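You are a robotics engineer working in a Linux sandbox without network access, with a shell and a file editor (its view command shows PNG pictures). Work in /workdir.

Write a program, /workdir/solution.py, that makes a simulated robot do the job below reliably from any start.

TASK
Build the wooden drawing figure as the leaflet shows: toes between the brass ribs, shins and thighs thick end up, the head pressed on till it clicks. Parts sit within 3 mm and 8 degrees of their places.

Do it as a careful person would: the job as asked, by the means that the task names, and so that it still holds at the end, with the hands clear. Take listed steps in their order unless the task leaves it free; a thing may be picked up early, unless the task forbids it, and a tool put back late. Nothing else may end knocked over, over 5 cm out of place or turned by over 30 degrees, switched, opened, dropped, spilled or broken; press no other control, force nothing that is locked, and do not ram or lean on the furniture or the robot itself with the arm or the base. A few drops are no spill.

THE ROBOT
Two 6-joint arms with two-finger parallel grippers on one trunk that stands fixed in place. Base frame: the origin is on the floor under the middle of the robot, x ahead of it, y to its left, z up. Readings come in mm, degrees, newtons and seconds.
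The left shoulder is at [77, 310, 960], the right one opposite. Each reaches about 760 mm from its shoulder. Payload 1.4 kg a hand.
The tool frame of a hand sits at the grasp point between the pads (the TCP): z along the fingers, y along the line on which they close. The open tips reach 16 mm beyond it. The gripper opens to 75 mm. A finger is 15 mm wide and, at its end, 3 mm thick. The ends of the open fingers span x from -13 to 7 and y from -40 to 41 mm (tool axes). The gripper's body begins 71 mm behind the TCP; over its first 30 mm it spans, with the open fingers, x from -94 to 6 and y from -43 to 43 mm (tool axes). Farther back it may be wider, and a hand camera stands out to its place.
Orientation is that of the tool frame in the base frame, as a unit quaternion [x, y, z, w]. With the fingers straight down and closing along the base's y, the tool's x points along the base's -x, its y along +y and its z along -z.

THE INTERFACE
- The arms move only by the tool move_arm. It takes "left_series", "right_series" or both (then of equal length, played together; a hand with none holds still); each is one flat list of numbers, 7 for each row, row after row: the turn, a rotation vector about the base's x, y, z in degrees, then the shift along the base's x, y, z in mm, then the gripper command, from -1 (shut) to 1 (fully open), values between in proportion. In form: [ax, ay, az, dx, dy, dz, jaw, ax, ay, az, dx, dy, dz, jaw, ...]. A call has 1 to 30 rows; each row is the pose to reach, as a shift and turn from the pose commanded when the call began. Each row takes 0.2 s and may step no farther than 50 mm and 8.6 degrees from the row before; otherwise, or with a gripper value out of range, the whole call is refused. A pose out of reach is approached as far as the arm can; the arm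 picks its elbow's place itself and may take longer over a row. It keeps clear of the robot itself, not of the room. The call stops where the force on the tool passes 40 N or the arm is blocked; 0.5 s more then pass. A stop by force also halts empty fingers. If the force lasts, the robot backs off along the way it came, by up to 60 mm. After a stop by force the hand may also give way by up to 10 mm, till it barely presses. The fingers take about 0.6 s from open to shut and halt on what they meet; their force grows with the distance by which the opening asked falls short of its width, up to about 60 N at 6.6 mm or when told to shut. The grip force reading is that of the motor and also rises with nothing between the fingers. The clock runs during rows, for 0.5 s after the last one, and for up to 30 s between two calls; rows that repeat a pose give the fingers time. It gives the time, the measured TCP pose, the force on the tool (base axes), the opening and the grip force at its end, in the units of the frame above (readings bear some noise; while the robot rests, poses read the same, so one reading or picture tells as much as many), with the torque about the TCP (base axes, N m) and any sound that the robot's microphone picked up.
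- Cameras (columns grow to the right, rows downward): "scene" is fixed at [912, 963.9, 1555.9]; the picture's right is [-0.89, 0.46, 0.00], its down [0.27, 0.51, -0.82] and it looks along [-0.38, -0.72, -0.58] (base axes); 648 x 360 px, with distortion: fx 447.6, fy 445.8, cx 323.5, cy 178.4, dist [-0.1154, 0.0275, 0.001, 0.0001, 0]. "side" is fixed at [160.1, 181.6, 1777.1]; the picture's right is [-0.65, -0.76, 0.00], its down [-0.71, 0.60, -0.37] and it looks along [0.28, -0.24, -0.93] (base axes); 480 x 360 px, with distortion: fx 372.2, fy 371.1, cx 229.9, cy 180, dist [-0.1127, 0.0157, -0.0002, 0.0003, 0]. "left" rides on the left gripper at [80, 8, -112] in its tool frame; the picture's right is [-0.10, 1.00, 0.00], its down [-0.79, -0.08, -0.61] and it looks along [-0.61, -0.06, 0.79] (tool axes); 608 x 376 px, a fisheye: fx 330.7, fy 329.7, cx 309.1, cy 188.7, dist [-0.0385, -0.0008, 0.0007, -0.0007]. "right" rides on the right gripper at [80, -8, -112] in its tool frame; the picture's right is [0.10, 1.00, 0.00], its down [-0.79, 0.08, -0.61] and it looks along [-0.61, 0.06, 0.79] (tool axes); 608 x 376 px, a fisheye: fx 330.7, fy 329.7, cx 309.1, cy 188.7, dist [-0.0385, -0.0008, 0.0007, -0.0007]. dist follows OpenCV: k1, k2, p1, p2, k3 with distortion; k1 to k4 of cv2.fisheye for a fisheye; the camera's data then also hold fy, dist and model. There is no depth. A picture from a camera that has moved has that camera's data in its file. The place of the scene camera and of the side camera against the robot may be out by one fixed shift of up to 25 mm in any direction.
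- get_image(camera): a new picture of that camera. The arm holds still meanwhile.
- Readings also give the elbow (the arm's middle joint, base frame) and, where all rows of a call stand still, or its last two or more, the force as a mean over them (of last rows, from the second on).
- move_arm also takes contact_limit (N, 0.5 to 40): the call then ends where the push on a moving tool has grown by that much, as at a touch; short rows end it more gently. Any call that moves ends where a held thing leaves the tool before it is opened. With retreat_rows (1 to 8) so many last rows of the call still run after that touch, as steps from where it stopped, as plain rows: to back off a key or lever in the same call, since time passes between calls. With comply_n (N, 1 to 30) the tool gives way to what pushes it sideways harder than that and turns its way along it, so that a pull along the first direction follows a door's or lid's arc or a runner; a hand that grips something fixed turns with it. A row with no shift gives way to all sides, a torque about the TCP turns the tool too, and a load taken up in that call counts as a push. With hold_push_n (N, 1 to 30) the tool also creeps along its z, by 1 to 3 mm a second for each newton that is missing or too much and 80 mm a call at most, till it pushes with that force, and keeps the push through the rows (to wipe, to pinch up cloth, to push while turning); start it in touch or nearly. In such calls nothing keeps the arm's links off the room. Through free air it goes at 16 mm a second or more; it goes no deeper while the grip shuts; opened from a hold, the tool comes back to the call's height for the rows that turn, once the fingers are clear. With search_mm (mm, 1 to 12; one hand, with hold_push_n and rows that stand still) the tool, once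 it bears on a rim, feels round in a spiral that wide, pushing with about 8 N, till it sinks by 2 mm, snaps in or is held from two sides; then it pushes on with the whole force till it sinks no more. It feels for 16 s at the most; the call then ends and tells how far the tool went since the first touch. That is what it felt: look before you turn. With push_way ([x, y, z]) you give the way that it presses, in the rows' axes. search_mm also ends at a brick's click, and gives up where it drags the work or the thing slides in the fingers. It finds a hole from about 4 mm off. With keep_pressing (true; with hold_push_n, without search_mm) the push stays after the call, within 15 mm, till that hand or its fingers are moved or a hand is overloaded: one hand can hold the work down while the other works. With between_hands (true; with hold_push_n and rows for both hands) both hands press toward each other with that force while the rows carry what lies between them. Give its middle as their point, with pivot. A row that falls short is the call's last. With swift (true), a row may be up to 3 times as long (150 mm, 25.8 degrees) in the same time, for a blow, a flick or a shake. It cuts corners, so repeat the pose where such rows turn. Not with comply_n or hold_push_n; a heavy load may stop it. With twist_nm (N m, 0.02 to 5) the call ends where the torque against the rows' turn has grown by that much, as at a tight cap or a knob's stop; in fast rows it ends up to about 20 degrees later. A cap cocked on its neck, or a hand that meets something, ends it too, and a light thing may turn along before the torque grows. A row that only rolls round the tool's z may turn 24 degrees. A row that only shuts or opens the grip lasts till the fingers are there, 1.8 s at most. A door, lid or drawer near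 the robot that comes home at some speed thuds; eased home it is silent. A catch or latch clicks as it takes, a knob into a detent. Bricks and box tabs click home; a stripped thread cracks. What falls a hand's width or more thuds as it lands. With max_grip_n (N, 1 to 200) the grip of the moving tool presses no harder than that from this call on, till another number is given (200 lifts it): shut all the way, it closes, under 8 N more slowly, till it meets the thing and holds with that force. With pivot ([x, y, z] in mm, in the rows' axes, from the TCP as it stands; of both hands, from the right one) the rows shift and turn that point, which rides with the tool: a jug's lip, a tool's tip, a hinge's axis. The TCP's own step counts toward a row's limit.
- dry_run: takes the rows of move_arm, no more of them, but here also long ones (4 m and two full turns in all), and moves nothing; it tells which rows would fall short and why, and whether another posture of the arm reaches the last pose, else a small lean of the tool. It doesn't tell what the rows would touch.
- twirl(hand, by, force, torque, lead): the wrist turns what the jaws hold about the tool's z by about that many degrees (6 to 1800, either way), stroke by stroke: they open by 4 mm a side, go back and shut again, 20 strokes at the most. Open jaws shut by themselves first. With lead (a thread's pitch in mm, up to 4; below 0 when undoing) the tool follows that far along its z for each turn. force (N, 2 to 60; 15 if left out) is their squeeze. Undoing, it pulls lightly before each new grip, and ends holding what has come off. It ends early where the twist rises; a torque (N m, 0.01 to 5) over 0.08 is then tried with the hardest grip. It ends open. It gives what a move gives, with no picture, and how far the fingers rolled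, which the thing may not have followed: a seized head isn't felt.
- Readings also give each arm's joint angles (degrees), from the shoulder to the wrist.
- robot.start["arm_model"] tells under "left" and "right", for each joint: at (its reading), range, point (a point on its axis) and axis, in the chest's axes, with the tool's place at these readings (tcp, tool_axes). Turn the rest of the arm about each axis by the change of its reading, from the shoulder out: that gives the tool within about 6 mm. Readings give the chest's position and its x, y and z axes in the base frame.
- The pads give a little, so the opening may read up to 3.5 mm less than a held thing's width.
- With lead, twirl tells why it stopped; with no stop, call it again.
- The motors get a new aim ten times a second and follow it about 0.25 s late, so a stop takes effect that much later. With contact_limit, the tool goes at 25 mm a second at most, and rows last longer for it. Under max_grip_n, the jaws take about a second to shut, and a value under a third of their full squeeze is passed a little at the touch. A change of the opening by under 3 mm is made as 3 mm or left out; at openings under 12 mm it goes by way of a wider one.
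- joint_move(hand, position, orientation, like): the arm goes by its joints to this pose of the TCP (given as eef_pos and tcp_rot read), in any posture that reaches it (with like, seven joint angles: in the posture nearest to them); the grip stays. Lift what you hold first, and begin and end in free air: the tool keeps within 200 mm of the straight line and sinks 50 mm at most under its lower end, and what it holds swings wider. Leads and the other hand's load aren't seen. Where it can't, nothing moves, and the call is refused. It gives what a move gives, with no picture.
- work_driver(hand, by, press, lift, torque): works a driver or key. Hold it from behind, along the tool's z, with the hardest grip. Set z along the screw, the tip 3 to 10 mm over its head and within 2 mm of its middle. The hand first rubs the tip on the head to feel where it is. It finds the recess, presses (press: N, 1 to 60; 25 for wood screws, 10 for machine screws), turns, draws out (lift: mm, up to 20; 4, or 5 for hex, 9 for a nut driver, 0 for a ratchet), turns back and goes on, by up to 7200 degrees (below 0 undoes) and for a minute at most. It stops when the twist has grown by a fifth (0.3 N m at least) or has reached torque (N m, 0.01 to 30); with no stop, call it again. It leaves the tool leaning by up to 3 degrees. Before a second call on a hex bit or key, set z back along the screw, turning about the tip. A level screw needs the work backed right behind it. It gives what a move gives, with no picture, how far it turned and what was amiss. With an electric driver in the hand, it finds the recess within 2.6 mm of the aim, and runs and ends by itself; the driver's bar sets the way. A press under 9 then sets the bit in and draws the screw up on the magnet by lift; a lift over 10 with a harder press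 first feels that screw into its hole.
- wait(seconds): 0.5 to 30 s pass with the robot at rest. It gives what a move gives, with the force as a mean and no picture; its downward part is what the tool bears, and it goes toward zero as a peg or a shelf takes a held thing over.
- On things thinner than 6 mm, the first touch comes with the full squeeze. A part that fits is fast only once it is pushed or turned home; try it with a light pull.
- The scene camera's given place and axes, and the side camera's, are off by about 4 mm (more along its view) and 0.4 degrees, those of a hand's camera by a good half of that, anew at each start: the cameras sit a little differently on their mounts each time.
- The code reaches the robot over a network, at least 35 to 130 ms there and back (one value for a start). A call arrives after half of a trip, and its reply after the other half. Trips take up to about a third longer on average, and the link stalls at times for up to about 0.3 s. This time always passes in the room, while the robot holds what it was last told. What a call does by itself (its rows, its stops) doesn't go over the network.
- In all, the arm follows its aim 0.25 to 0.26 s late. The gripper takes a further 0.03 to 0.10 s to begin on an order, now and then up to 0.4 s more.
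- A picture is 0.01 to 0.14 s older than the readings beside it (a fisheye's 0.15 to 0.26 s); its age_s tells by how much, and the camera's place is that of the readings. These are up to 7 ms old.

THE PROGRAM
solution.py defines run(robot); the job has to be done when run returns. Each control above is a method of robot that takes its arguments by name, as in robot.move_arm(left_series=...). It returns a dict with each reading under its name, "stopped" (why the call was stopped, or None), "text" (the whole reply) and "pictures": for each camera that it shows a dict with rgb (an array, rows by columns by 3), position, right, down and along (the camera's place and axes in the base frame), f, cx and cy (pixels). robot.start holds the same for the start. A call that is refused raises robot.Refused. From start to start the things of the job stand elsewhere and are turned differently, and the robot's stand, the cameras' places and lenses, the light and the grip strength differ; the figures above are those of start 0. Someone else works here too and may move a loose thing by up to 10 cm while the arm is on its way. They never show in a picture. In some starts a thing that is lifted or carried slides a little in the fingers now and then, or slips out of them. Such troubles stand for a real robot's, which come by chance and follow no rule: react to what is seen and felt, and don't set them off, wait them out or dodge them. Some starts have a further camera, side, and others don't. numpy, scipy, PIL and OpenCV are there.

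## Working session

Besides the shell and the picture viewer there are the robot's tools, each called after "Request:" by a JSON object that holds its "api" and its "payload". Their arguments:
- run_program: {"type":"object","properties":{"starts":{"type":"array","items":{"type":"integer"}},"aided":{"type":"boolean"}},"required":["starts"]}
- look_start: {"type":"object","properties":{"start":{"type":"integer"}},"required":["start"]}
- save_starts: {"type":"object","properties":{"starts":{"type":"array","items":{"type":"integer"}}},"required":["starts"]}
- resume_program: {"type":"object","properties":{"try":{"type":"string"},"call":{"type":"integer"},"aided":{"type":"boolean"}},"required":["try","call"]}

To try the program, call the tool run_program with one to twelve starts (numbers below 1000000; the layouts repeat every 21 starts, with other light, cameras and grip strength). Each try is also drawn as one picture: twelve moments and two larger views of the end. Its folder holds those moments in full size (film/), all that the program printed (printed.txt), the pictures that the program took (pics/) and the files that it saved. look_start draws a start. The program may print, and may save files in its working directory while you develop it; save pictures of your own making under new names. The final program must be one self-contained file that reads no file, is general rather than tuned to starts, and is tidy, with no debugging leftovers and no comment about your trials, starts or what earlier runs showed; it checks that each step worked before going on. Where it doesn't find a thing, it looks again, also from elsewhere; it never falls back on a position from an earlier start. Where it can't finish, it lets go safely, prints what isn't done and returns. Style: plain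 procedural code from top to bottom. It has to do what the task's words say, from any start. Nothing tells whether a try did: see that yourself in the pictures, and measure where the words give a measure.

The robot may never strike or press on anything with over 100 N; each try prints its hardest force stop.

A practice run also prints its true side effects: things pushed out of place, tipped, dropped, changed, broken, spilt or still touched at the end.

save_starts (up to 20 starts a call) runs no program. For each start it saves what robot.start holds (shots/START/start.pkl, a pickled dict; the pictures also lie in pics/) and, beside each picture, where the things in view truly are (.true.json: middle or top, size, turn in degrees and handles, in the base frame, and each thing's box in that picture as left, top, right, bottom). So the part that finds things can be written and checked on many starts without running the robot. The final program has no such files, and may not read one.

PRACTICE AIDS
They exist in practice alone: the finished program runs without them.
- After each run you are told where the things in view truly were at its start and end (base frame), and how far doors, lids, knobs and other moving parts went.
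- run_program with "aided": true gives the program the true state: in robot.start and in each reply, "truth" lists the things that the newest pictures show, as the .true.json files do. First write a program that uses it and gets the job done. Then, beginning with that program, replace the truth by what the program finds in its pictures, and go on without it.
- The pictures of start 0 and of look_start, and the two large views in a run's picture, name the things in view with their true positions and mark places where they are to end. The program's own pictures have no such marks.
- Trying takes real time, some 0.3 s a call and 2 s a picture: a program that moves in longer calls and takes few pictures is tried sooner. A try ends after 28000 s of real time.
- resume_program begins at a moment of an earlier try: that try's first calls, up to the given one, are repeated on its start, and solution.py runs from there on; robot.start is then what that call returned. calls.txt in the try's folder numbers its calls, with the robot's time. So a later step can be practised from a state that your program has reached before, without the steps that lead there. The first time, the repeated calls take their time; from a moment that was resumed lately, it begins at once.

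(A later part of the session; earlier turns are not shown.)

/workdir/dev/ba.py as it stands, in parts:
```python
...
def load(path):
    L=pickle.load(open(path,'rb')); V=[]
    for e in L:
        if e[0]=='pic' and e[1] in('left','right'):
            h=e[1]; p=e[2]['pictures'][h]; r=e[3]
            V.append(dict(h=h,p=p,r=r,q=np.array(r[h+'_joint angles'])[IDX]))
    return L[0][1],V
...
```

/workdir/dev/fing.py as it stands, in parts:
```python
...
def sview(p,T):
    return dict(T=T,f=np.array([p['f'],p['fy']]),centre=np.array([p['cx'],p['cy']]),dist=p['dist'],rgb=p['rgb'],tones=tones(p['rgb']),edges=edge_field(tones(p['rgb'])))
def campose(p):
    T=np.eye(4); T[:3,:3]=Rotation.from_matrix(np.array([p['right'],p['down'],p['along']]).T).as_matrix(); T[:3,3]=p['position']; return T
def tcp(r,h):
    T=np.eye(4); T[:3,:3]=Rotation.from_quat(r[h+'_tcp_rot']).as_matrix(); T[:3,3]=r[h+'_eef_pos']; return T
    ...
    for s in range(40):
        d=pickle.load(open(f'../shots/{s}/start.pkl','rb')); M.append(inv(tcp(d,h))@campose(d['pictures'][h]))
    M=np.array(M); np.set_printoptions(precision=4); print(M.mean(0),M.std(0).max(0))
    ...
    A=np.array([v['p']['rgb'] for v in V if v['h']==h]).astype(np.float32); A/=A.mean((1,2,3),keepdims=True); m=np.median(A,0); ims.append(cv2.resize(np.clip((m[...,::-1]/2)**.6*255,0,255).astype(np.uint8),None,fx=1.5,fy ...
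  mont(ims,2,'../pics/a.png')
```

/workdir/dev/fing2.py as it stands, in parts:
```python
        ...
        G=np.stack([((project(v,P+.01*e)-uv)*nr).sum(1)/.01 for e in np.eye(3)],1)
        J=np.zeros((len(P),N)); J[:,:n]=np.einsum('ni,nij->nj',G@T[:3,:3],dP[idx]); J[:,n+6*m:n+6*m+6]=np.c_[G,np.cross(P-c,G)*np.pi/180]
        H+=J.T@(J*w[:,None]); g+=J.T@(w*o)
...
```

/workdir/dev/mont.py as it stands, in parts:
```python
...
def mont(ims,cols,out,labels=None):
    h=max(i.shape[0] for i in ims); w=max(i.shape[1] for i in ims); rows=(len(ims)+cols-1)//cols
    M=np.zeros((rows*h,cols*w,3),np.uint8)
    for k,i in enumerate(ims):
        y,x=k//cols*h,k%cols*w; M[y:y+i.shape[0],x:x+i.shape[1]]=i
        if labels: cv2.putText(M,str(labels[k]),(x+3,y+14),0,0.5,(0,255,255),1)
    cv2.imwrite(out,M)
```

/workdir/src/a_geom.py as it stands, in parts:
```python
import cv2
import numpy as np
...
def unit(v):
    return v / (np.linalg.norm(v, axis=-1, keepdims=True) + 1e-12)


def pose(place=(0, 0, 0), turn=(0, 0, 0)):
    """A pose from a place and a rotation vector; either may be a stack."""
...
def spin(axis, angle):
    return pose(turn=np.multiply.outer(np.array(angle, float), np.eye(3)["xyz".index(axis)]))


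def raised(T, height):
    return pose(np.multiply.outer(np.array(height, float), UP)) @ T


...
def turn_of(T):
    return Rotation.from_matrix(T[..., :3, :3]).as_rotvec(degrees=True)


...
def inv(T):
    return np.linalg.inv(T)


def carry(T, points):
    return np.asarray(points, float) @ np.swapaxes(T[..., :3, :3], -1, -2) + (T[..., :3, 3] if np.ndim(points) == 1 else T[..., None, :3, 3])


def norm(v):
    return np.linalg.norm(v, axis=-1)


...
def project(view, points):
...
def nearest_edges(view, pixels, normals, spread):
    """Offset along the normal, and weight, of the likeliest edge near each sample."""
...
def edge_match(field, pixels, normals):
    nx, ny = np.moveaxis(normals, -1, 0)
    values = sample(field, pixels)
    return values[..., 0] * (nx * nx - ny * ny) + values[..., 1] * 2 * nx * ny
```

```bash
cd /workdir/dev && cat > fing3.py <<'EOF'
from fing import *
def rim(p):
    return np.array([(-42+p[0],0,-28),(-22+p[1],0,-8),(-10+p[2],0,8),(-3+p[3],0,15+p[4]),(5,.3,16+p[5]),(6,2+p[6],15+p[7]),(6,4+p[8],4),(6,7+p[9],-8),(6,13+p[10],-24)])
def fn(p,g):
    out=[]
    for sg,q in((g,p[:11]),(-g,p[11:])):
        A=(rim(q)+(0,37.45,0))*(1,sg,1)
        for a,b,n in zip(A,A[1:],(10,10,6,4,2,8,9,10)): out+=[np.r_[a+(b-a)*(m+.5)/n,(b-a)/n] for m in range(n)]
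    return np.array(out)
views=[]
for s in range(40):
    d=pickle.load(open(f'../shots/{s}/start.pkl','rb'))
    for h,g in(('left',1),('right',-1)):
        M=inv(tcp(d,h))@campose(d['pictures'][h]); M[:3,3]=(79.6,7.6*g,-112); views.append(dict(sview(d['pictures'][h],M),g=g))
n=22; p=np.zeros(n); X=np.zeros((len(views),3))
def geom(v,F,x):
    P=F[:,:3]+x; uv=project(v,P); al=project(v,P+F[:,3:])-uv; return P,uv,unit(al[:,::-1]*(1,-1)),norm(al)
for rnd in range(4):
  g_=np.arange(-9,9.1,.75); D=np.stack(np.meshgrid(g_,g_,g_),-1).reshape(-1,3)
  for m,v in enumerate(views):
    F=fn(p,v['g']); P,uv,nr,ln=geom(v,F,0); sc=edge_match(cv2.GaussianBlur(v['edges'],(0,0),1.5),project(v,P+D[:,None]),nr)@ln; X[m]=D[sc.argmax()]
  for it,sp in enumerate((3,2,2,1.5,1.5,1,1,1)):
    N=n+3*len(views); H=np.zeros((N,N)); g=np.zeros(N); res=[]
    FF={sg:(fn(p,sg),np.stack([(fn(p+np.eye(n)[i]*.01,sg)-fn(p,sg))[:,:3]/.01 for i in range(n)],-1)) for sg in(1,-1)}
    for m,v in enumerate(views):
        F,dP=FF[v['g']]; P,uv,nr,ln=geom(v,F,X[m]); o,w=nearest_edges(v,uv,nr,sp); w=w*np.clip(ln,1.5,4)/2; res.append(np.sqrt((w*o*o).sum()/w.sum()))
        G=np.stack([((project(v,P+.01*e)-uv)*nr).sum(1)/.01 for e in np.eye(3)],1)
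        J=np.zeros((len(P),N)); J[:,:n]=np.einsum('ni,nij->nj',G,dP); J[:,n+3*m:n+3*m+3]=G
        H+=J.T@(J*w[:,None]); g+=J.T@(w*o)
    pr=np.r_[np.full(n,.2),np.full(3*len(views),1.)]
    d=np.linalg.solve(H+np.diag(pr),g-pr*np.r_[p,X.ravel()]); p+=d[:n]; X+=d[n:].reshape(-1,3)
  np.set_printoptions(precision=2); print(np.mean(res),np.max(res),X[::2].mean(0),X[1::2].mean(0),(X[::2]@views[0]['T'][:3,:3]).std(0),(X[1::2]@views[1]['T'][:3,:3]).std(0))
print(np.c_[rim(p[:11]),rim(p[11:])]); print(X[[0,1,16,17,24,25]])
ims=[]
for v,x in list(zip(views,X))[:4]:
    im=cv2.resize(v['rgb'][110:260,150:460,::-1],None,fx=3,fy=3,interpolation=cv2.INTER_CUBIC)
    for a in geom(v,fn(p,v['g']),x)[1]: cv2.circle(im,tuple(int(k) for k in np.round((a-(150,110)+.5)*3-.5)),1,(255,0,255),-1)
    ims.append(im)
mont(ims,2,'../pics/a.png')
EOF
python3 fing3.py
```

```text
0.272232759527244 0.36040625890833955 [ 0.24 -0.22 -1.29] [-0.82 -0.18 -0.19] [1.42 1.66 2.88] [1.61 1.23 2.78]
0.2716926560958218 0.35885706776861426 [ 0.23 -0.21 -1.29] [-0.83 -0.19 -0.19] [1.42 1.66 2.88] [1.61 1.23 2.78]
0.27151406638427067 0.35880009274513075 [ 0.23 -0.21 -1.29] [-0.83 -0.19 -0.19] [1.42 1.66 2.88] [1.61 1.23 2.78]
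0.271591832801501 0.3602679613213741 [ 0.23 -0.21 -1.29] [-0.83 -0.19 -0.19] [1.42 1.66 2.88] [1.61 1.23 2.78]
[[-34.09   0.   -28.   -35.19   0.   -28.  ]
 [-22.73   0.    -8.   -22.09   0.    -8.  ]
 [-12.1    0.     8.   -10.03   0.     8.  ]
 [ -3.53   0.    16.17  -3.22   0.    14.84]
 [  5.     0.3   17.36   5.     0.3   16.21]
 [  6.     2.4   17.58   6.     2.86  17.97]
 [  6.     4.98   4.     6.     5.56   4.  ]
 [  6.     6.87  -8.     6.     7.43  -8.  ]
 [  6.    13.15 -24.     6.    13.75 -24.  ]]
[[ 0.85 -1.82 -3.04]
 [-1.29  2.35  4.21]
 [-0.07 -1.74  4.02]
 [-4.33 -1.08  1.11]
 [-0.28  1.02 -5.18]
 [-0.2  -0.86  0.94]]
```

View /workdir/pics/a.png

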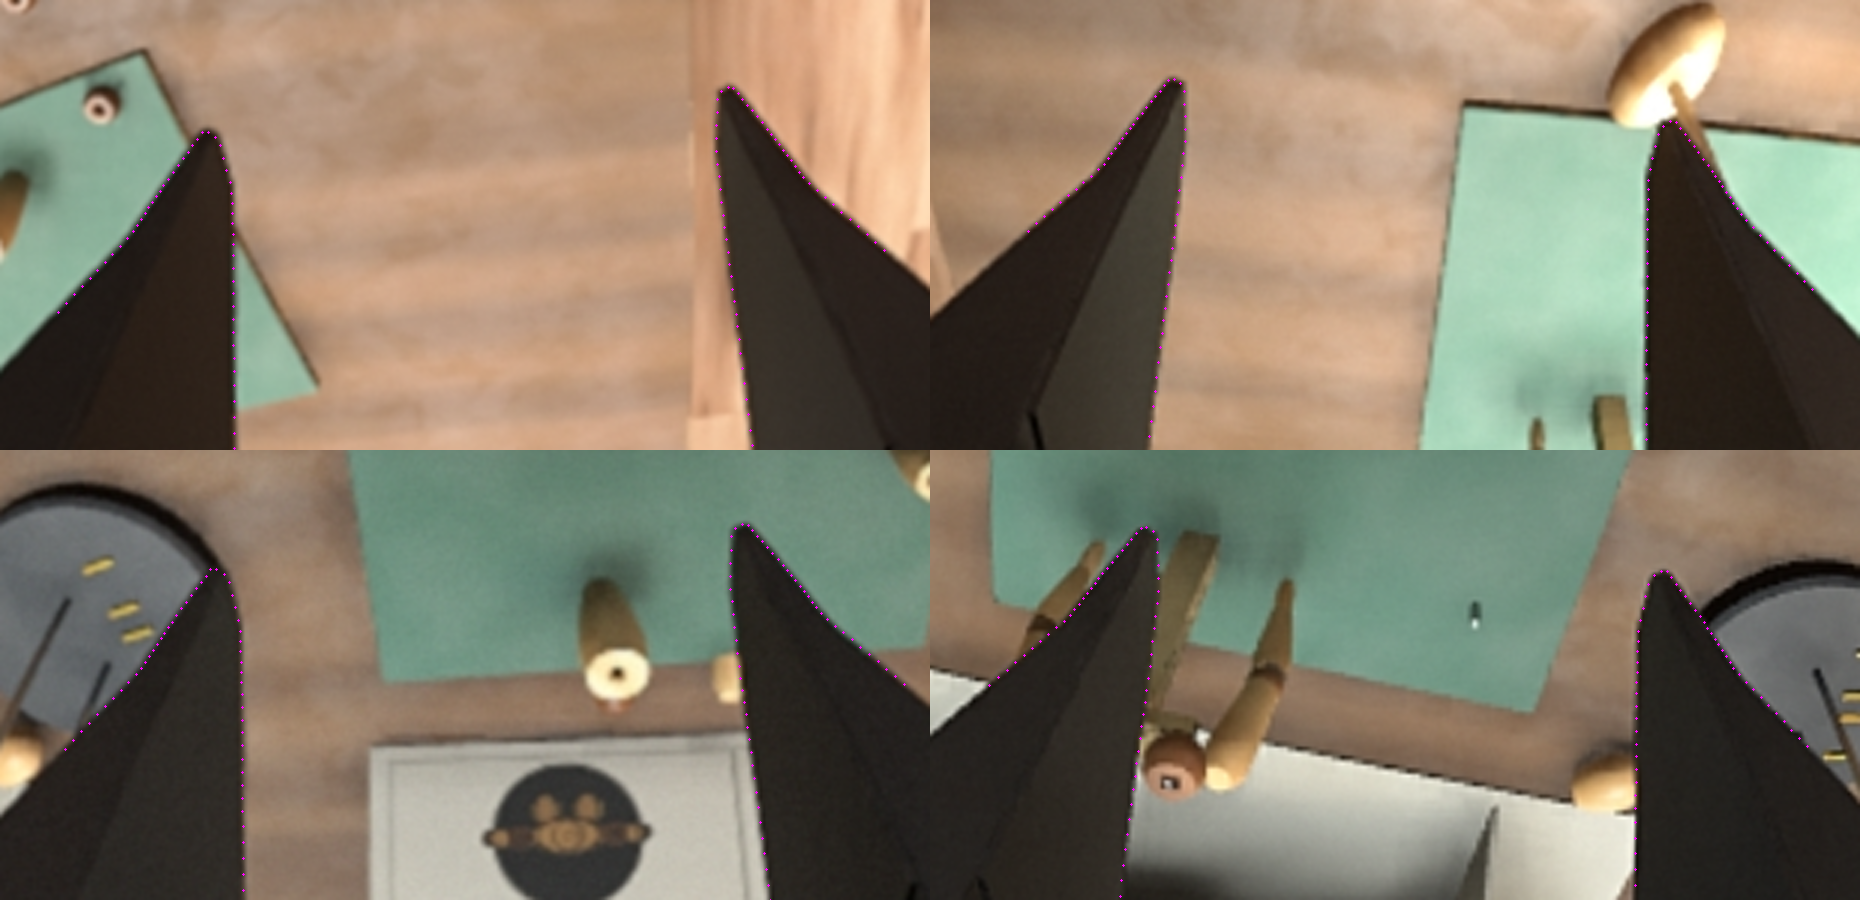

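```bash
cd /workdir && cat > src/b_arm.py <<'EOF'


# ---------------------------------------------------------------- the arms: kinematics and servo

CHAIN = [((0, 0, 0), "z"), ((20, 0, 0), "y"), ((0, 0, 264), "y"), ((-60, 0, 245), "y"), ((0, 0, 73.9), "x"), ((0, 0, 0), "z")]
TOOL = np.array([44, 0, 166.0])
LIMITS = np.array([(-148, -88, 2, -88, -88, -118), (148, 118, 175, 88, 88, 118)])
FRICTION = np.array([0.3, 0.75, 0.8, 0.8, 0.55, 0.45])  # degrees by which a joint trails its aim
PLAY = np.array([0.12, 0, 0, 0, 0.08, 0.04])  # degrees of backlash that the motors don't read
FLEX = np.array([0, 0.05, 0.03, 0.42, 0.65, 0])  # degrees for each N m of load


def links(arm, q):
    """The frame after each joint, then the tool's."""
    frames = [arm.base]
    for k, (offset, axis) in enumerate(CHAIN):
        frames.append(frames[-1] @ pose(offset) @ spin(axis, q[..., k]))
    return frames[1:] + [frames[-1] @ pose(TOOL)]


def tool(arm, q):
    return links(arm, q)[-1]


def joints_for(arm, T):
    """Joint angles for tool poses; NaN beyond the arm's length."""
    T = inv(arm.base) @ T
    x, y, z = np.moveaxis(carry(T, -TOOL), -1, 0)
    heading = np.degrees(np.arctan2(y, x))
    R = spin("z", -heading) @ T
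    pitch = np.arctan2(-R[..., 0, 2], -R[..., 2, 2]) + np.pi
    out, up = np.hypot(x, y) - CHAIN[1][0][0] - CHAIN[4][0][2] * np.sin(pitch), z - CHAIN[4][0][2] * np.cos(pitch)
    upper, fore, crank = CHAIN[2][0][2], norm(CHAIN[3][0]), np.arctan2(-CHAIN[3][0][0], CHAIN[3][0][2])
    cosine = (out ** 2 + up ** 2 - upper ** 2 - fore ** 2) / (2 * upper * fore)
    elbow = np.arccos(np.where(np.abs(cosine) < 1, cosine, np.nan))
    shoulder = np.arctan2(out, up) - np.arctan2(fore * np.sin(elbow), upper + fore * np.cos(elbow))
    rest = [shoulder, elbow + crank, pitch - shoulder - elbow - crank, -np.arcsin(np.clip(R[..., 1, 2], -1, 1)), np.arctan2(R[..., 1, 0], R[..., 1, 1])]
    return np.stack([heading, *np.degrees(rest)], -1)


def levers(frames, point):
    """For each joint: how a degree of it moves the point (mm) and turns the tool (degrees)."""
    axes = np.stack([F[..., :3, "xyz".index(axis)] for F, (_, axis) in zip(frames, CHAIN)], -2)
    origins = np.stack([F[..., :3, 3] for F in frames[:6]], -2)
    return np.concatenate([np.cross(axes, point[..., None, :] - origins) * np.pi / 180, axes], -1)


def loads(arm, q):
    """The torque of the arm's own weight on each joint, in N m."""
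    frames = links(arm, q)
    masses = [(1, (0, 0, 132), 1.2), (2, (-30, 0, 122), 1.0), (3, (0, 0, 40), 0.85), (5, (0, 0, 66), 0.9)]
    return sum(-0.562 * kg * levers(frames, carry(frames[k], at))[..., 2] * (np.arange(6) <= k) for k, at, kg in masses)


def bend(arm, q):
    """True joint angles less those read, at the angles read."""
    return arm.offsets + arm.flex * loads(arm, q)


def as_read(arm, q):
    return q - bend(arm, q - bend(arm, q))


def joints_now(arm):
    return arm.read + bend(arm, arm.read) + arm.slack


def hand_pose(arm):
    return tool(arm, joints_now(arm))


def freedom(arm, q):
    """Degrees left to the nearest joint limit; negative out of reach."""
    aim = q - arm.offsets
    room = np.minimum(aim - LIMITS[0], LIMITS[1] - aim).min(-1)
    return np.nan_to_num(np.minimum(room, aim[..., 2] - 30), nan=-99)


def take_readings(arm, reply):
    T = pose(reply[arm.name + "_eef_pos"], Rotation.from_quat(reply[arm.name + "_tcp_rot"]).as_rotvec(degrees=True))
    arm.read, arm.width = joints_for(arm, T), reply[arm.name + "_width"]


def new_arm(robot, name):
    side = 1 if name == "left" else -1
    chest = pose(robot.start["chest position"], Rotation.from_matrix(np.transpose(robot.start["chest axes"])).as_rotvec(degrees=True))
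    arm = SimpleNamespace(robot=robot, name=name, side=side, base=chest @ pose((*robot.start["arm_model"][name]["point"][0][:2], 0)),
                          offsets=np.zeros(6), flex=FLEX, slack=np.zeros(6), lag=np.array([-FRICTION, FRICTION]), opening=75.0, held=None)
    take_readings(arm, robot.start)
    arm.aim = arm.read
    return arm


def send(arm, aims, **options):
    """Plays joint aims as rows, one each. Tells whether all were played."""
    for first in range(0, len(aims), 30):
        start, poses = tool(arm, arm.aim), tool(arm, aims[first:first + 30])
        rows = np.c_[turn_of(poses @ inv(start)), poses[:, :3, 3] - start[:3, 3], np.full(len(poses), arm.opening / 37.5 - 1)]
        reply = arm.robot.move_arm(**{arm.name + "_series": rows.ravel().tolist()}, **options)
        take_readings(arm, reply)
        arm.sound = reply["text"]
        if reply["stopped"] or "short by" in reply["text"]:
            arm.aim = arm.read
            return False
        arm.aim = aims[first:first + 30][-1]
    return True


def in_steps(arm, path, pace):
    """The joint path, divided so that no step moves the tool farther than pace or turns it over 8 degrees."""
    steps = [path[0]]
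    for a, b in zip(path, path[1:]):
        poses = tool(arm, np.linspace(a, b, 9))
        size = np.maximum(norm(np.diff(poses[:, :3, 3], axis=0)) / pace, norm(turn_of(poses[1:] @ inv(poses[:-1]))) / 6.5).max()
        steps += list(np.linspace(a, b, int(8 * size) + 2)[1:])
    return np.array(steps)


def follow(arm, path, pace=32, **options):
    """Moves through true joint angles, leading each joint by its friction. Tells whether the arm got there."""
    path = in_steps(arm, [joints_now(arm), *path], pace)
    slack, lead, way = arm.slack, arm.aim - arm.read, np.zeros(6)
    aims, before = [], arm.read
    for change, wanted in zip(np.diff(path, axis=0), as_read(arm, path[1:])):
        moving = np.abs(change) > 0.015
        way = np.where(moving, np.sign(change), way)
        slack, lead = np.where(moving, -way * PLAY, slack), np.where(moving, np.where(way > 0, arm.lag[1], arm.lag[0]), lead)
        aims += [wanted - slack + lead] if aims else [before + 0.7 * lead, wanted - slack + lead]
    done = send(arm, np.array(aims + aims[-1:] * 2), **options)
    arm.slack = slack
    if done:
        trail = np.clip((arm.aim - arm.read) * way, 0.4 * FRICTION, 2 * FRICTION)
        arm.lag = np.array([np.where(way < 0, -trail, arm.lag[0]), np.where(way > 0, trail, arm.lag[1])])
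    return done
EOF
sed -i 's/^import cv2$/from types import SimpleNamespace\n\nimport cv2/' src/a_geom.py
cat > dev/t_servo.py <<'EOF'

import pickle
np.set_printoptions(precision=2,suppress=True,linewidth=200)
def ori(p,yaw,pitch): return pose(p)@spin('z',yaw)@spin('y',180-pitch)
def run(robot):
    LOG=[]
    rng=np.random.default_rng(0)
    for name in('left','right'):
        arm=new_arm(robot,name); s=arm.side
        print(arm.read,robot.start[name+'_joint angles'])
        def err(T):
            H=hand_pose(arm); return np.r_[H[:3,3]-T[:3,3],turn_of(H@inv(T))]
        def fol(path,**k):
            a0,r0=arm.aim,arm.read; ok=follow(arm,path,**k); LOG.append((name,a0,r0,arm.aim,arm.read,path[-1],k)); return ok
        for n in range(7):
            while True:
                p=np.array([rng.uniform(300,480),s*rng.uniform(150,400),rng.uniform(990,1020)]); T=ori(p,rng.uniform(-50,50),rng.uniform(0,50)); q=joints_for(arm,T)
                if freedom(arm,q)>4: break
            fol([q]); print('goal',q,err(T),arm.aim-arm.read)
            for k in range(3): fol([q]); print('   fix',err(T),arm.aim-arm.read)
            for k in range(2):
                T=pose(rng.normal(0,1.5,3))@T; fol([joints_for(arm,T)]); print('   nudge',err(T),arm.aim-arm.read)
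                fol([joints_for(arm,T)]); print('   fix',err(T),arm.aim-arm.read)
            if n<2:
                r=robot.get_image(camera=name)['pictures'][name]; print('   cam',carry(inv(tool(arm,arm.read)),r['position']))
                r0=arm.read; take_readings(arm,robot.wait(seconds=2)); print('   wait',arm.read-r0)
                r=robot.get_image(camera=name)['pictures'][name]; print('   cam',carry(inv(tool(arm,arm.read)),r['position']))
            for d in(5,10,25):
                path=joints_for(arm,raised(T,-np.linspace(0,d,d//4+2)[1:])); T=raised(T,-d); fol(path,pace=5); print('   down',d,err(T),arm.aim-arm.read)
        fol([joints_for(arm,ori((250,s*470,990),s*30,10))])
    pickle.dump(LOG,open('log.pkl','wb'))
EOF
cat src/a_geom.py src/b_arm.py dev/t_servo.py > solution.py && cd src && cat a_geom.py b_arm.py > /tmp/m.py && cd .. && python3 - <<'EOF'
import sys,pickle; sys.path.insert(0,'/tmp')
from m import *
np.set_printoptions(precision=2,suppress=True,linewidth=200)
for s in (0,3,7):
  r=SimpleNamespace(start=pickle.load(open(f'shots/{s}/start.pkl','rb')))
  for h in('left','right'):
    a=new_arm(r,h); print(a.read,r.start[h+'_joint angles'],tool(a,a.read)[:3,3]-r.start[h+'_eef_pos'],loads(a,a.read))
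EOF
```

```text
[29.96  5.73 90.81 83.15 -1.01 29.71] [-30.0, 5.7, 0.0, 90.8, 83.2, 90.9, -29.8] [ 0.  0. -0.] [0.   6.39 5.53 0.01 0.01 0.  ]
[-36.23   4.75 103.01  72.18   0.67 -36.03] [-36.2, 4.8, 0.0, 102.9, 72.4, 90.7, -36.0] [-0.  0. -0.] [ 0.    6.27  5.55  0.   -0.01  0.  ]
[-43.32  15.6   80.38  83.32   0.59 -42.98] [43.3, 15.7, 0.0, 80.2, 83.5, 89.4, 43.0] [-0.  0.  0.] [ 0.    7.86  5.53  0.02 -0.01 -0.  ]
[28.94 11.68 94.23 73.18  0.5  28.7 ] [29.0, 11.7, 0.0, 94.2, 73.2, 90.5, 28.7] [0. 0. 0.] [ 0.    7.34  5.58  0.02 -0.01 -0.  ]
[31.05  5.14 92.   82.76 -1.28 30.91] [-31.1, 5.2, 0.0, 91.8, 82.9, 91.3, -30.9] [ 0.  0. -0.] [0.   6.3  5.53 0.   0.01 0.  ]
[-35.24   5.39  92.99  81.28   0.88 -35.04] [-35.2, 5.4, 0.0, 93.0, 81.3, 90.9, -35.0] [ 0. -0.  0.] [ 0.    6.36  5.55  0.01 -0.01  0.  ]
```

Request:
{"api": "run_program", "payload": {"starts": [0]}}

```text
start 0: the program ran to its end; ended at 276 s after 168 calls; force stops 0; side effects: none; picture: runs/010_start0/film.png
truly, at the start (base frame, mm): figure stand middle [477.0, -92.0, 817.0], turned 173.0 degrees; wooden foot middle [366.0, 7.0, 738.0], turned -91.0 degrees; wooden foot middle [474.0, 65.0, 745.0], turned 129.0 degrees; wooden shin middle [419.0, 159.0, 759.0], turned -81.0 degrees; wooden shin middle [470.0, 288.0, 759.0], turned -81.0 degrees; small joint ball middle [588.0, -62.0, 736.0], turned 114.0 degrees; small joint ball middle [315.0, 256.0, 736.0], turned -68.0 degrees; wooden thigh middle [545.0, 168.0, 766.0], turned 40.0 degrees; wooden thigh middle [410.0, 218.0, 766.0], turned -81.0 degrees; small joint ball middle [608.0, 188.0, 739.0], turned 90.0 degrees; small joint ball middle [374.0, 282.0, 745.0], turned 104.0 degrees; wooden pelvis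 middle [341.0, -372.0, 781.0], turned -31.0 degrees; large waist ball middle [618.0, -309.0, 738.0], turned -3.0 degrees; wooden chest middle [325.0, -221.0, 759.0], turned -98.0 degrees; wooden arm middle [540.0, -383.0, 811.0], turned -90.0 degrees; wooden arm middle [540.0, -328.0, 811.0], turned 90.0 degrees
truly, at the end (base frame, mm): figure stand middle [477.0, -92.0, 817.0], turned 173.0 degrees; wooden foot middle [366.0, 7.0, 738.0], turned -91.0 degrees; wooden foot middle [474.0, 65.0, 745.0], turned 129.0 degrees; wooden shin middle [419.0, 159.0, 759.0], turned -81.0 degrees; wooden shin middle [470.0, 288.0, 759.0], turned -81.0 degrees; small joint ball middle [588.0, -62.0, 736.0], turned 114.0 degrees; small joint ball middle [315.0, 256.0, 736.0], turned -68.0 degrees; wooden thigh middle [545.0, 168.0, 766.0], turned 40.0 degrees; wooden thigh middle [410.0, 218.0, 766.0], turned -81.0 degrees; small joint ball middle [608.0, 188.0, 739.0], turned 90.0 degrees; small joint ball middle [374.0, 282.0, 745.0], turned 104.0 degrees; wooden pelvis middle [341.0, -372.0, 781.0], turned -31.0 degrees; large waist ball middle [618.0, -309.0, 738.0], turned -3.0 degrees; wooden chest middle [325.0, -221.0, 759.0], turned -98.0 degrees; wooden arm middle [540.0, -383.0, 811.0], turned -90.0 degrees; wooden arm middle [540.0, -328.0, 811.0], turned 90.0 degrees
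.02  0.21] [ 0.18 -0.91  0.64 -0.46  0.51  0.37]
   fix [ 0.05  0.13  0.53 -0.16 -0.04 -0.33] [-0.21 -0.94  0.8  -0.56  0.27 -0.01]
   nudge [-1.33 -0.62 -0.1  -0.25  0.05 -0.17] [-0.27 -0.71  0.47 -0.56 -0.53 -0.51]
   fix [-0.73 -0.82 -0.41  0.2   0.08  0.12] [-0.07  0.52 -0.66 -0.46 -0.26 -0.23]
   down 5 [-0.21  0.05  0.36  0.17 -0.07 -0.14] [ 0.24 -0.56  0.36 -0.48  0.4   0.07]
   down 10 [-0.44 -0.12 -0.44 -0.13  0.05  0.13] [ 0.18 -0.53  0.23 -0.46  0.3  -0.14]
   down 25 [-0.58  0.53  0.87 -0.05  0.12 -0.07] [-0.23  0.5   0.53 -0.78 -0.3   0.01]
goal [-11.45   6.45  90.34  73.   -15.48 -55.99] [ 2.71 -0.33  1.41 -0.18 -0.27 -0.18] [-0.34 -0.86  0.    0.36 -0.48 -0.46]
   fix [ 0.02 -0.84  0.85  0.08 -0.07  0.02] [-0.14 -0.89  0.76  0.16 -0.35 -0.24]
   fix [ 0.13 -0.34  1.08  0.21 -0.12 -0.11] [ 0.36 -0.89  0.99 -0.94  0.54  0.21]
   fix [-0.29  0.97 -1.52 -0.28  0.02  0.22] [ 0.05 -0.72  0.46 -0.54  0.25  0.16]
   nudge [-0.49  0.02 -1.42 -0.07 -0.01  0.01] [-0.16  0.67 -0.83  0.68 -0.41 -0.24]
   fix [ 0.52  0.02 -0.03 -0.02 -0.11  0.01] [-0.18  0.66 -0.84  0.82 -0.41 -0.25]
   nudge [-0.09  0.47 -0.46  0.01  0.04 -0.01] [ 0.04  0.69 -0.97  0.9   0.23  0.09]
   fix [ 0.82  0.47  0.6   0.08 -0.06  0.02] [-0.25  0.56 -0.7   0.82 -0.33 -0.3 ]
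   down 5 [-0.43 -0.35  0.44  0.24 -0.1   0.05] [-0.03 -0.8   0.45 -0.63  0.53 -0.07]
   down 10 [-0.02 -0.3   0.73 -0.22 -0.05  0.06] [ 0.07 -0.73  0.54 -0.71  0.33  0.22]
   down 25 [-0.31  0.11 -1.49  0.01  0.18 -0.29] [-0.15  0.49  0.3  -0.48 -0.41 -0.09]
goal [ -6.51   2.91  96.51  80.19  -0.32 -39.51] [-0.16  0.8   1.76  0.12  0.    0.04] [ 0.03 -0.72 -0.3   0.39  0.45  0.13]
   fix [ 0.42  0.3   0.65  0.01 -0.03  0.2 ] [-0.23  0.44  0.53 -0.61  0.46 -0.06]
   fix [ 0.06 -1.14  0.25 -0.35 -0.02 -0.19] [-0.18 -0.73  0.56 -0.58  0.12  0.04]
   fix [-0.36 -0.1  -0.07 -0.07  0.13 -0.15] [ 0.12 -0.78  0.57  0.31 -0.5  -0.33]
   nudge [-0.13  0.42 -0.62  0.07  0.05 -0.07] [ 0.08 -0.74  0.44 -0.49 -0.44  0.07]
   fix [-0.28  0.37 -0.09 -0.02  0.08 -0.02] [-0.27 -0.74 -0.36  0.28  0.19 -0.44]
   nudge [-0.57  0.29 -0.25  0.07  0.05 -0.16] [-0.26  0.5   0.31 -0.49 -0.37 -0.59]
   fix [-0.3  -0.95 -0.94  0.06  0.22  0.09] [-0.05  0.37 -0.45 -0.48  0.25 -0.29]
   down 5 [ 0.56 -0.23  2.06  0.04 -0.14  0.04] [ 0.18 -0.76  0.84 -0.85  0.31  0.28]
   down 10 [-0.54  0.68 -0.93  0.01 -0.03  0.18] [ 0.04 -0.58  0.44 -0.6   0.32  0.33]
   down 25 [-0.1  -0.16  0.66  0.01 -0.03 -0.3 ] [-0.18  0.39  0.57 -0.72  0.34  0.11]
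```

```bash
cd /workdir && head -45 runs/010_start0/printed.txt
```

```text
[29.96  5.73 90.81 83.15 -1.01 29.71] [-30.0, 5.7, 0.0, 90.8, 83.2, 90.9, -29.8]
goal [ -4.97  -1.07 108.34  40.74  26.57  35.61] [-0.52  0.05  0.05 -0.09 -0.19 -0.36] [-0.4  -0.59  0.59 -0.73  0.25  0.06]
   fix [-1.49  0.25 -1.01  0.17  0.34 -0.09] [-0.37  0.75 -0.87  0.45 -0.46 -0.59]
   fix [ 1.27  0.6   0.12  0.05 -0.1   0.31] [ 0.26  0.65 -0.78 -0.52  0.44 -0.37]
   fix [-2.72 -1.14 -2.61 -0.06  0.47 -0.32] [-0.22 -0.5   0.07  0.37  0.26  0.07]
   nudge [ 0.11  0.99 -0.57  0.02  0.08 -0.21] [ 0.04  0.59 -0.68  0.17  0.04 -0.24]
   fix [ 0.27  0.59 -0.06  0.02 -0.06  0.21] [-0.29 -0.45  0.23 -0.36 -0.37 -0.24]
   nudge [ 0.02 -0.4  -0.32  0.05  0.16  0.04] [-0.19 -0.58  0.43 -0.46 -0.26 -0.13]
   fix [ 0.35 -0.79 -0.35 -0.28 -0.06 -0.29] [ 0.07 -0.68  0.38 -0.29 -0.16  0.02]
   cam [  78.93    7.14 -112.05]
   wait [-0.06 -0.04  0.04 -0.03 -0.17 -0.06]
   cam [  79.09    7.37 -111.92]
   down 5 [ 0.34  0.9  -0.12  0.02 -0.06 -0.03] [-0.04  0.56  0.38 -0.32 -0.35 -0.38]
   down 10 [-0.61  0.21 -0.11 -0.08 -0.02  0.18] [-0.22  0.76  0.12 -0.15 -0.34 -0.2 ]
   down 25 [-0.06  0.78 -0.69  0.12 -0.01 -0.08] [-0.32  0.72  0.24 -0.31 -0.33 -0.06]
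goal [ 15.56  -3.55 104.74  70.1   -1.13  -7.35] [ 0.92  0.25  0.2   0.13 -0.25 -0.09] [ 0.16 -0.64 -0.67  0.54 -0.29 -0.26]
   fix [ 0.3   0.6  -0.    0.12 -0.01  0.04] [ 0.12  0.66 -0.61  0.58  0.33 -0.27]
   fix [-0.16 -0.38  0.11 -0.12  0.07  0.13] [-0.33 -0.67  0.37  0.46  0.25 -0.12]
   fix [ 0.47 -0.59  0.41  0.01 -0.15 -0.13] [-0.19 -0.61  0.41 -0.27 -0.32  0.19]
   nudge [-0.45  0.03  0.21  0.08 -0.03  0.03] [ 0.13 -0.47  0.33  0.45 -0.25 -0.25]
   fix [ 0.55 -0.07  0.49  0.   -0.02 -0.02] [ 0.17  0.56 -0.47  0.37  0.25  0.21]
   nudge [-1.28 -0.36 -1.55  0.08  0.1  -0.09] [-0.25  0.8  -1.05  0.71 -0.15 -0.28]
   fix [ 0.27  0.18  0.83  0.14 -0.12  0.04] [ 0.17  0.86 -0.91  0.67  0.36 -0.21]
   cam [  79.62    7.46 -112.45]
   wait [ 0.01  0.03 -0.07  0.04  0.    0.01]
   cam [  79.67    7.36 -112.36]
   down 5 [-0.53 -0.28 -0.06 -0.16  0.17  0.09] [ 0.12 -0.54  0.37 -0.51  0.26  0.27]
   down 10 [ 0.33 -0.04  0.03  0.04 -0.26 -0.25] [-0.23 -0.37  0.23 -0.27 -0.28  0.05]
   down 25 [-0.28  0.25 -0.36 -0.13  0.41  0.  ] [ 0.05  0.5   0.57 -0.63 -0.31 -0.28]
goal [  6.87 -13.32 121.33  23.63  14.02  12.15] [-0.98  1.47 -1.9  -0.05  0.19  0.27] [-0.48 -0.33  0.21 -0.52  0.25  0.21]
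   fix [-0.66  0.08 -0.7   0.04  0.19 -0.19] [-0.55  0.48 -0.92  0.47  0.1  -0.02]
   fix [ 1.25 -1.01  1.61  0.04 -0.46 -0.31] [-0.42 -0.28 -0.87 -0.19 -0.46 -0.39]
   fix [-0.42  0.46 -1.55 -0.08  0.22  0.12] [ 0.03  0.39  0.16  0.51 -0.47 -0.33]
   nudge [ 0.31 -0.13 -2.17  0.03  0.31  0.15] [-0.29 -0.59  0.23  0.62 -0.21 -0.2 ]
   fix [-0.13 -0.94  0.28 -0.2   0.21 -0.17] [ 0.17 -0.72 -0.65  0.25  0.04  0.23]
   nudge [ 0.79 -0.29  3.16  0.12 -0.31  0.06] [ 0.31 -0.6   0.77 -0.54 -0.01  0.31]
   fix [-0.63  0.27 -0.95  0.11  0.17 -0.03] [ 0.3   0.39  0.67 -0.63  0.27  0.18]
   down 5 [-0.69 -0.66 -0.46  0.08 -0.09 -0.25] [-0.22  0.58  0.38 -0.49  0.19 -0.37]
   down 10 [-0.73  0.85 -0.39 -0.09  0.06  0.12] [ 0.09  0.67  0.25 -0.52 -0.34 -0.36]
   down 25 [ 0.75 -0.65  0.01  0.07  0.15  0.04] [ 0.    0.44  0.6  -0.68 -0.09 -0.25]
goal [ -3.3   -8.24 116.54  27.25  -1.34  -1.36] [-0.05  1.14  1.63  0.03 -0.64 -0.15] [-0.36  0.96 -1.07  0.86 -0.44 -0.69]
   fix [ 0.34 -0.25 -0.95 -0.04  0.24  0.06] [-0.32  0.69 -0.93  0.75 -0.41 -0.58]
   fix [ 0.58  0.39 -0.56  0.16 -0.03 -0.07] [ 0.1  -0.72  0.56 -0.5   0.27  0.  ]
   fix [-0.82 -1.98  0.47 -0.31  0.13 -0.1 ] [-0.11 -0.64 -0.83  0.46  0.13 -0.28]
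   nudge [-1.62 -0.45 -1.95 -0.14  0.02  0.06] [ 0.17  0.99 -0.13 -0.13  0.19  0.36]
```

```bash
cd /workdir && cat > dev/t_servo.py <<'EOF'

import pickle
def ori(p,yaw,pitch): return pose(p)@spin('z',yaw)@spin('y',180-pitch)
class Tap:
    def __init__(s,r): s.r=r; s.start=r.start
    def move_arm(s,**k): s.last=s.r.move_arm(**k); return s.last
def run(robot):
    LOG=[]; robot=Tap(robot); rng=np.random.default_rng(0)
    arm=new_arm(robot,'right'); n=arm.name
    def rec(tag): r=robot.last; LOG.append((tag,arm.aim.copy(),arm.read.copy(),np.array(r[n+'_joint angles'])[[0,1,3,4,5,6]],r[n+'_eef_pos'],r[n+'_tcp_rot']))
    follow(arm,[joints_for(arm,ori((450,-200,980),20,30))]); rec('go')
    for k in range(4): send(arm,np.array([arm.aim]*2)); rec('rest')
    for s in(1,-1):
        for k in range(22): send(arm,np.array([arm.aim+s*FRICTION/0.75*0.14])); rec('stair')
    for s in(1,-1,1,-1):
        send(arm,np.array([arm.aim+s*FRICTION*2.3])); rec('flip')
        for k in range(2): send(arm,np.array([arm.aim])); rec('rest')
    for s in(1,-1,1,-1):
        send(arm,arm.aim+s*FRICTION*2.3*np.array([.6,.75,.85,.9,.95,1])[:,None]); rec('slowflip')
        for k in range(2): send(arm,np.array([arm.aim])); rec('rest')
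    for j in(0,1,2,3):
        for s in(1,-1):
            send(arm,np.array([arm.aim+s*FRICTION*2.2*np.eye(6)[j]])); rec(f'f{j}')
            for k in range(5): send(arm,np.array([arm.aim+s*0.07*np.eye(6)[j]])); rec(f's{j}')
    pickle.dump(LOG,open('log.pkl','wb'))
EOF
cat src/a_geom.py src/b_arm.py dev/t_servo.py > solution.py
```

```text
(no output)
```

Request:
{"api": "run_program", "payload": {"starts": [0]}}

```text
start 0: the program ran to its end; ended at 104 s after 121 calls; force stops 0; side effects: none; picture: runs/011_start0/film.png
truly, at the start (base frame, mm): figure stand middle [477.0, -92.0, 817.0], turned 173.0 degrees; wooden foot middle [366.0, 7.0, 738.0], turned -91.0 degrees; wooden foot middle [474.0, 65.0, 745.0], turned 129.0 degrees; wooden shin middle [419.0, 159.0, 759.0], turned -81.0 degrees; wooden shin middle [470.0, 288.0, 759.0], turned -81.0 degrees; small joint ball middle [588.0, -62.0, 736.0], turned 114.0 degrees; small joint ball middle [315.0, 256.0, 736.0], turned -68.0 degrees; wooden thigh middle [545.0, 168.0, 766.0], turned 40.0 degrees; wooden thigh middle [410.0, 218.0, 766.0], turned -81.0 degrees; small joint ball middle [608.0, 188.0, 739.0], turned 90.0 degrees; small joint ball middle [374.0, 282.0, 745.0], turned 104.0 degrees; wooden pelvis middle [341.0, -372.0, 781.0], turned -31.0 degrees; large waist ball middle [618.0, -309.0, 738.0], turned -3.0 degrees; wooden chest middle [325.0, -221.0, 759.0], turned -98.0 degrees; wooden arm middle [540.0, -383.0, 811.0], turned -90.0 degrees; wooden arm middle [540.0, -328.0, 811.0], turned 90.0 degrees
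truly, at the end (base frame, mm): figure stand middle [477.0, -92.0, 817.0], turned 173.0 degrees; wooden foot middle [366.0, 7.0, 738.0], turned -91.0 degrees; wooden foot middle [474.0, 65.0, 745.0], turned 129.0 degrees; wooden shin middle [419.0, 159.0, 759.0], turned -81.0 degrees; wooden shin middle [470.0, 288.0, 759.0], turned -81.0 degrees; small joint ball middle [588.0, -62.0, 736.0], turned 114.0 degrees; small joint ball middle [315.0, 256.0, 736.0], turned -68.0 degrees; wooden thigh middle [545.0, 168.0, 766.0], turned 40.0 degrees; wooden thigh middle [410.0, 218.0, 766.0], turned -81.0 degrees; small joint ball middle [608.0, 188.0, 739.0], turned 90.0 degrees; small joint ball middle [374.0, 282.0, 745.0], turned 104.0 degrees; wooden pelvis middle [341.0, -372.0, 781.0], turned -31.0 degrees; large waist ball middle [618.0, -309.0, 738.0], turned -3.0 degrees; wooden chest middle [325.0, -221.0, 759.0], turned -98.0 degrees; wooden arm middle [540.0, -383.0, 811.0], turned -90.0 degrees; wooden arm middle [540.0, -328.0, 811.0], turned 90.0 degrees
```

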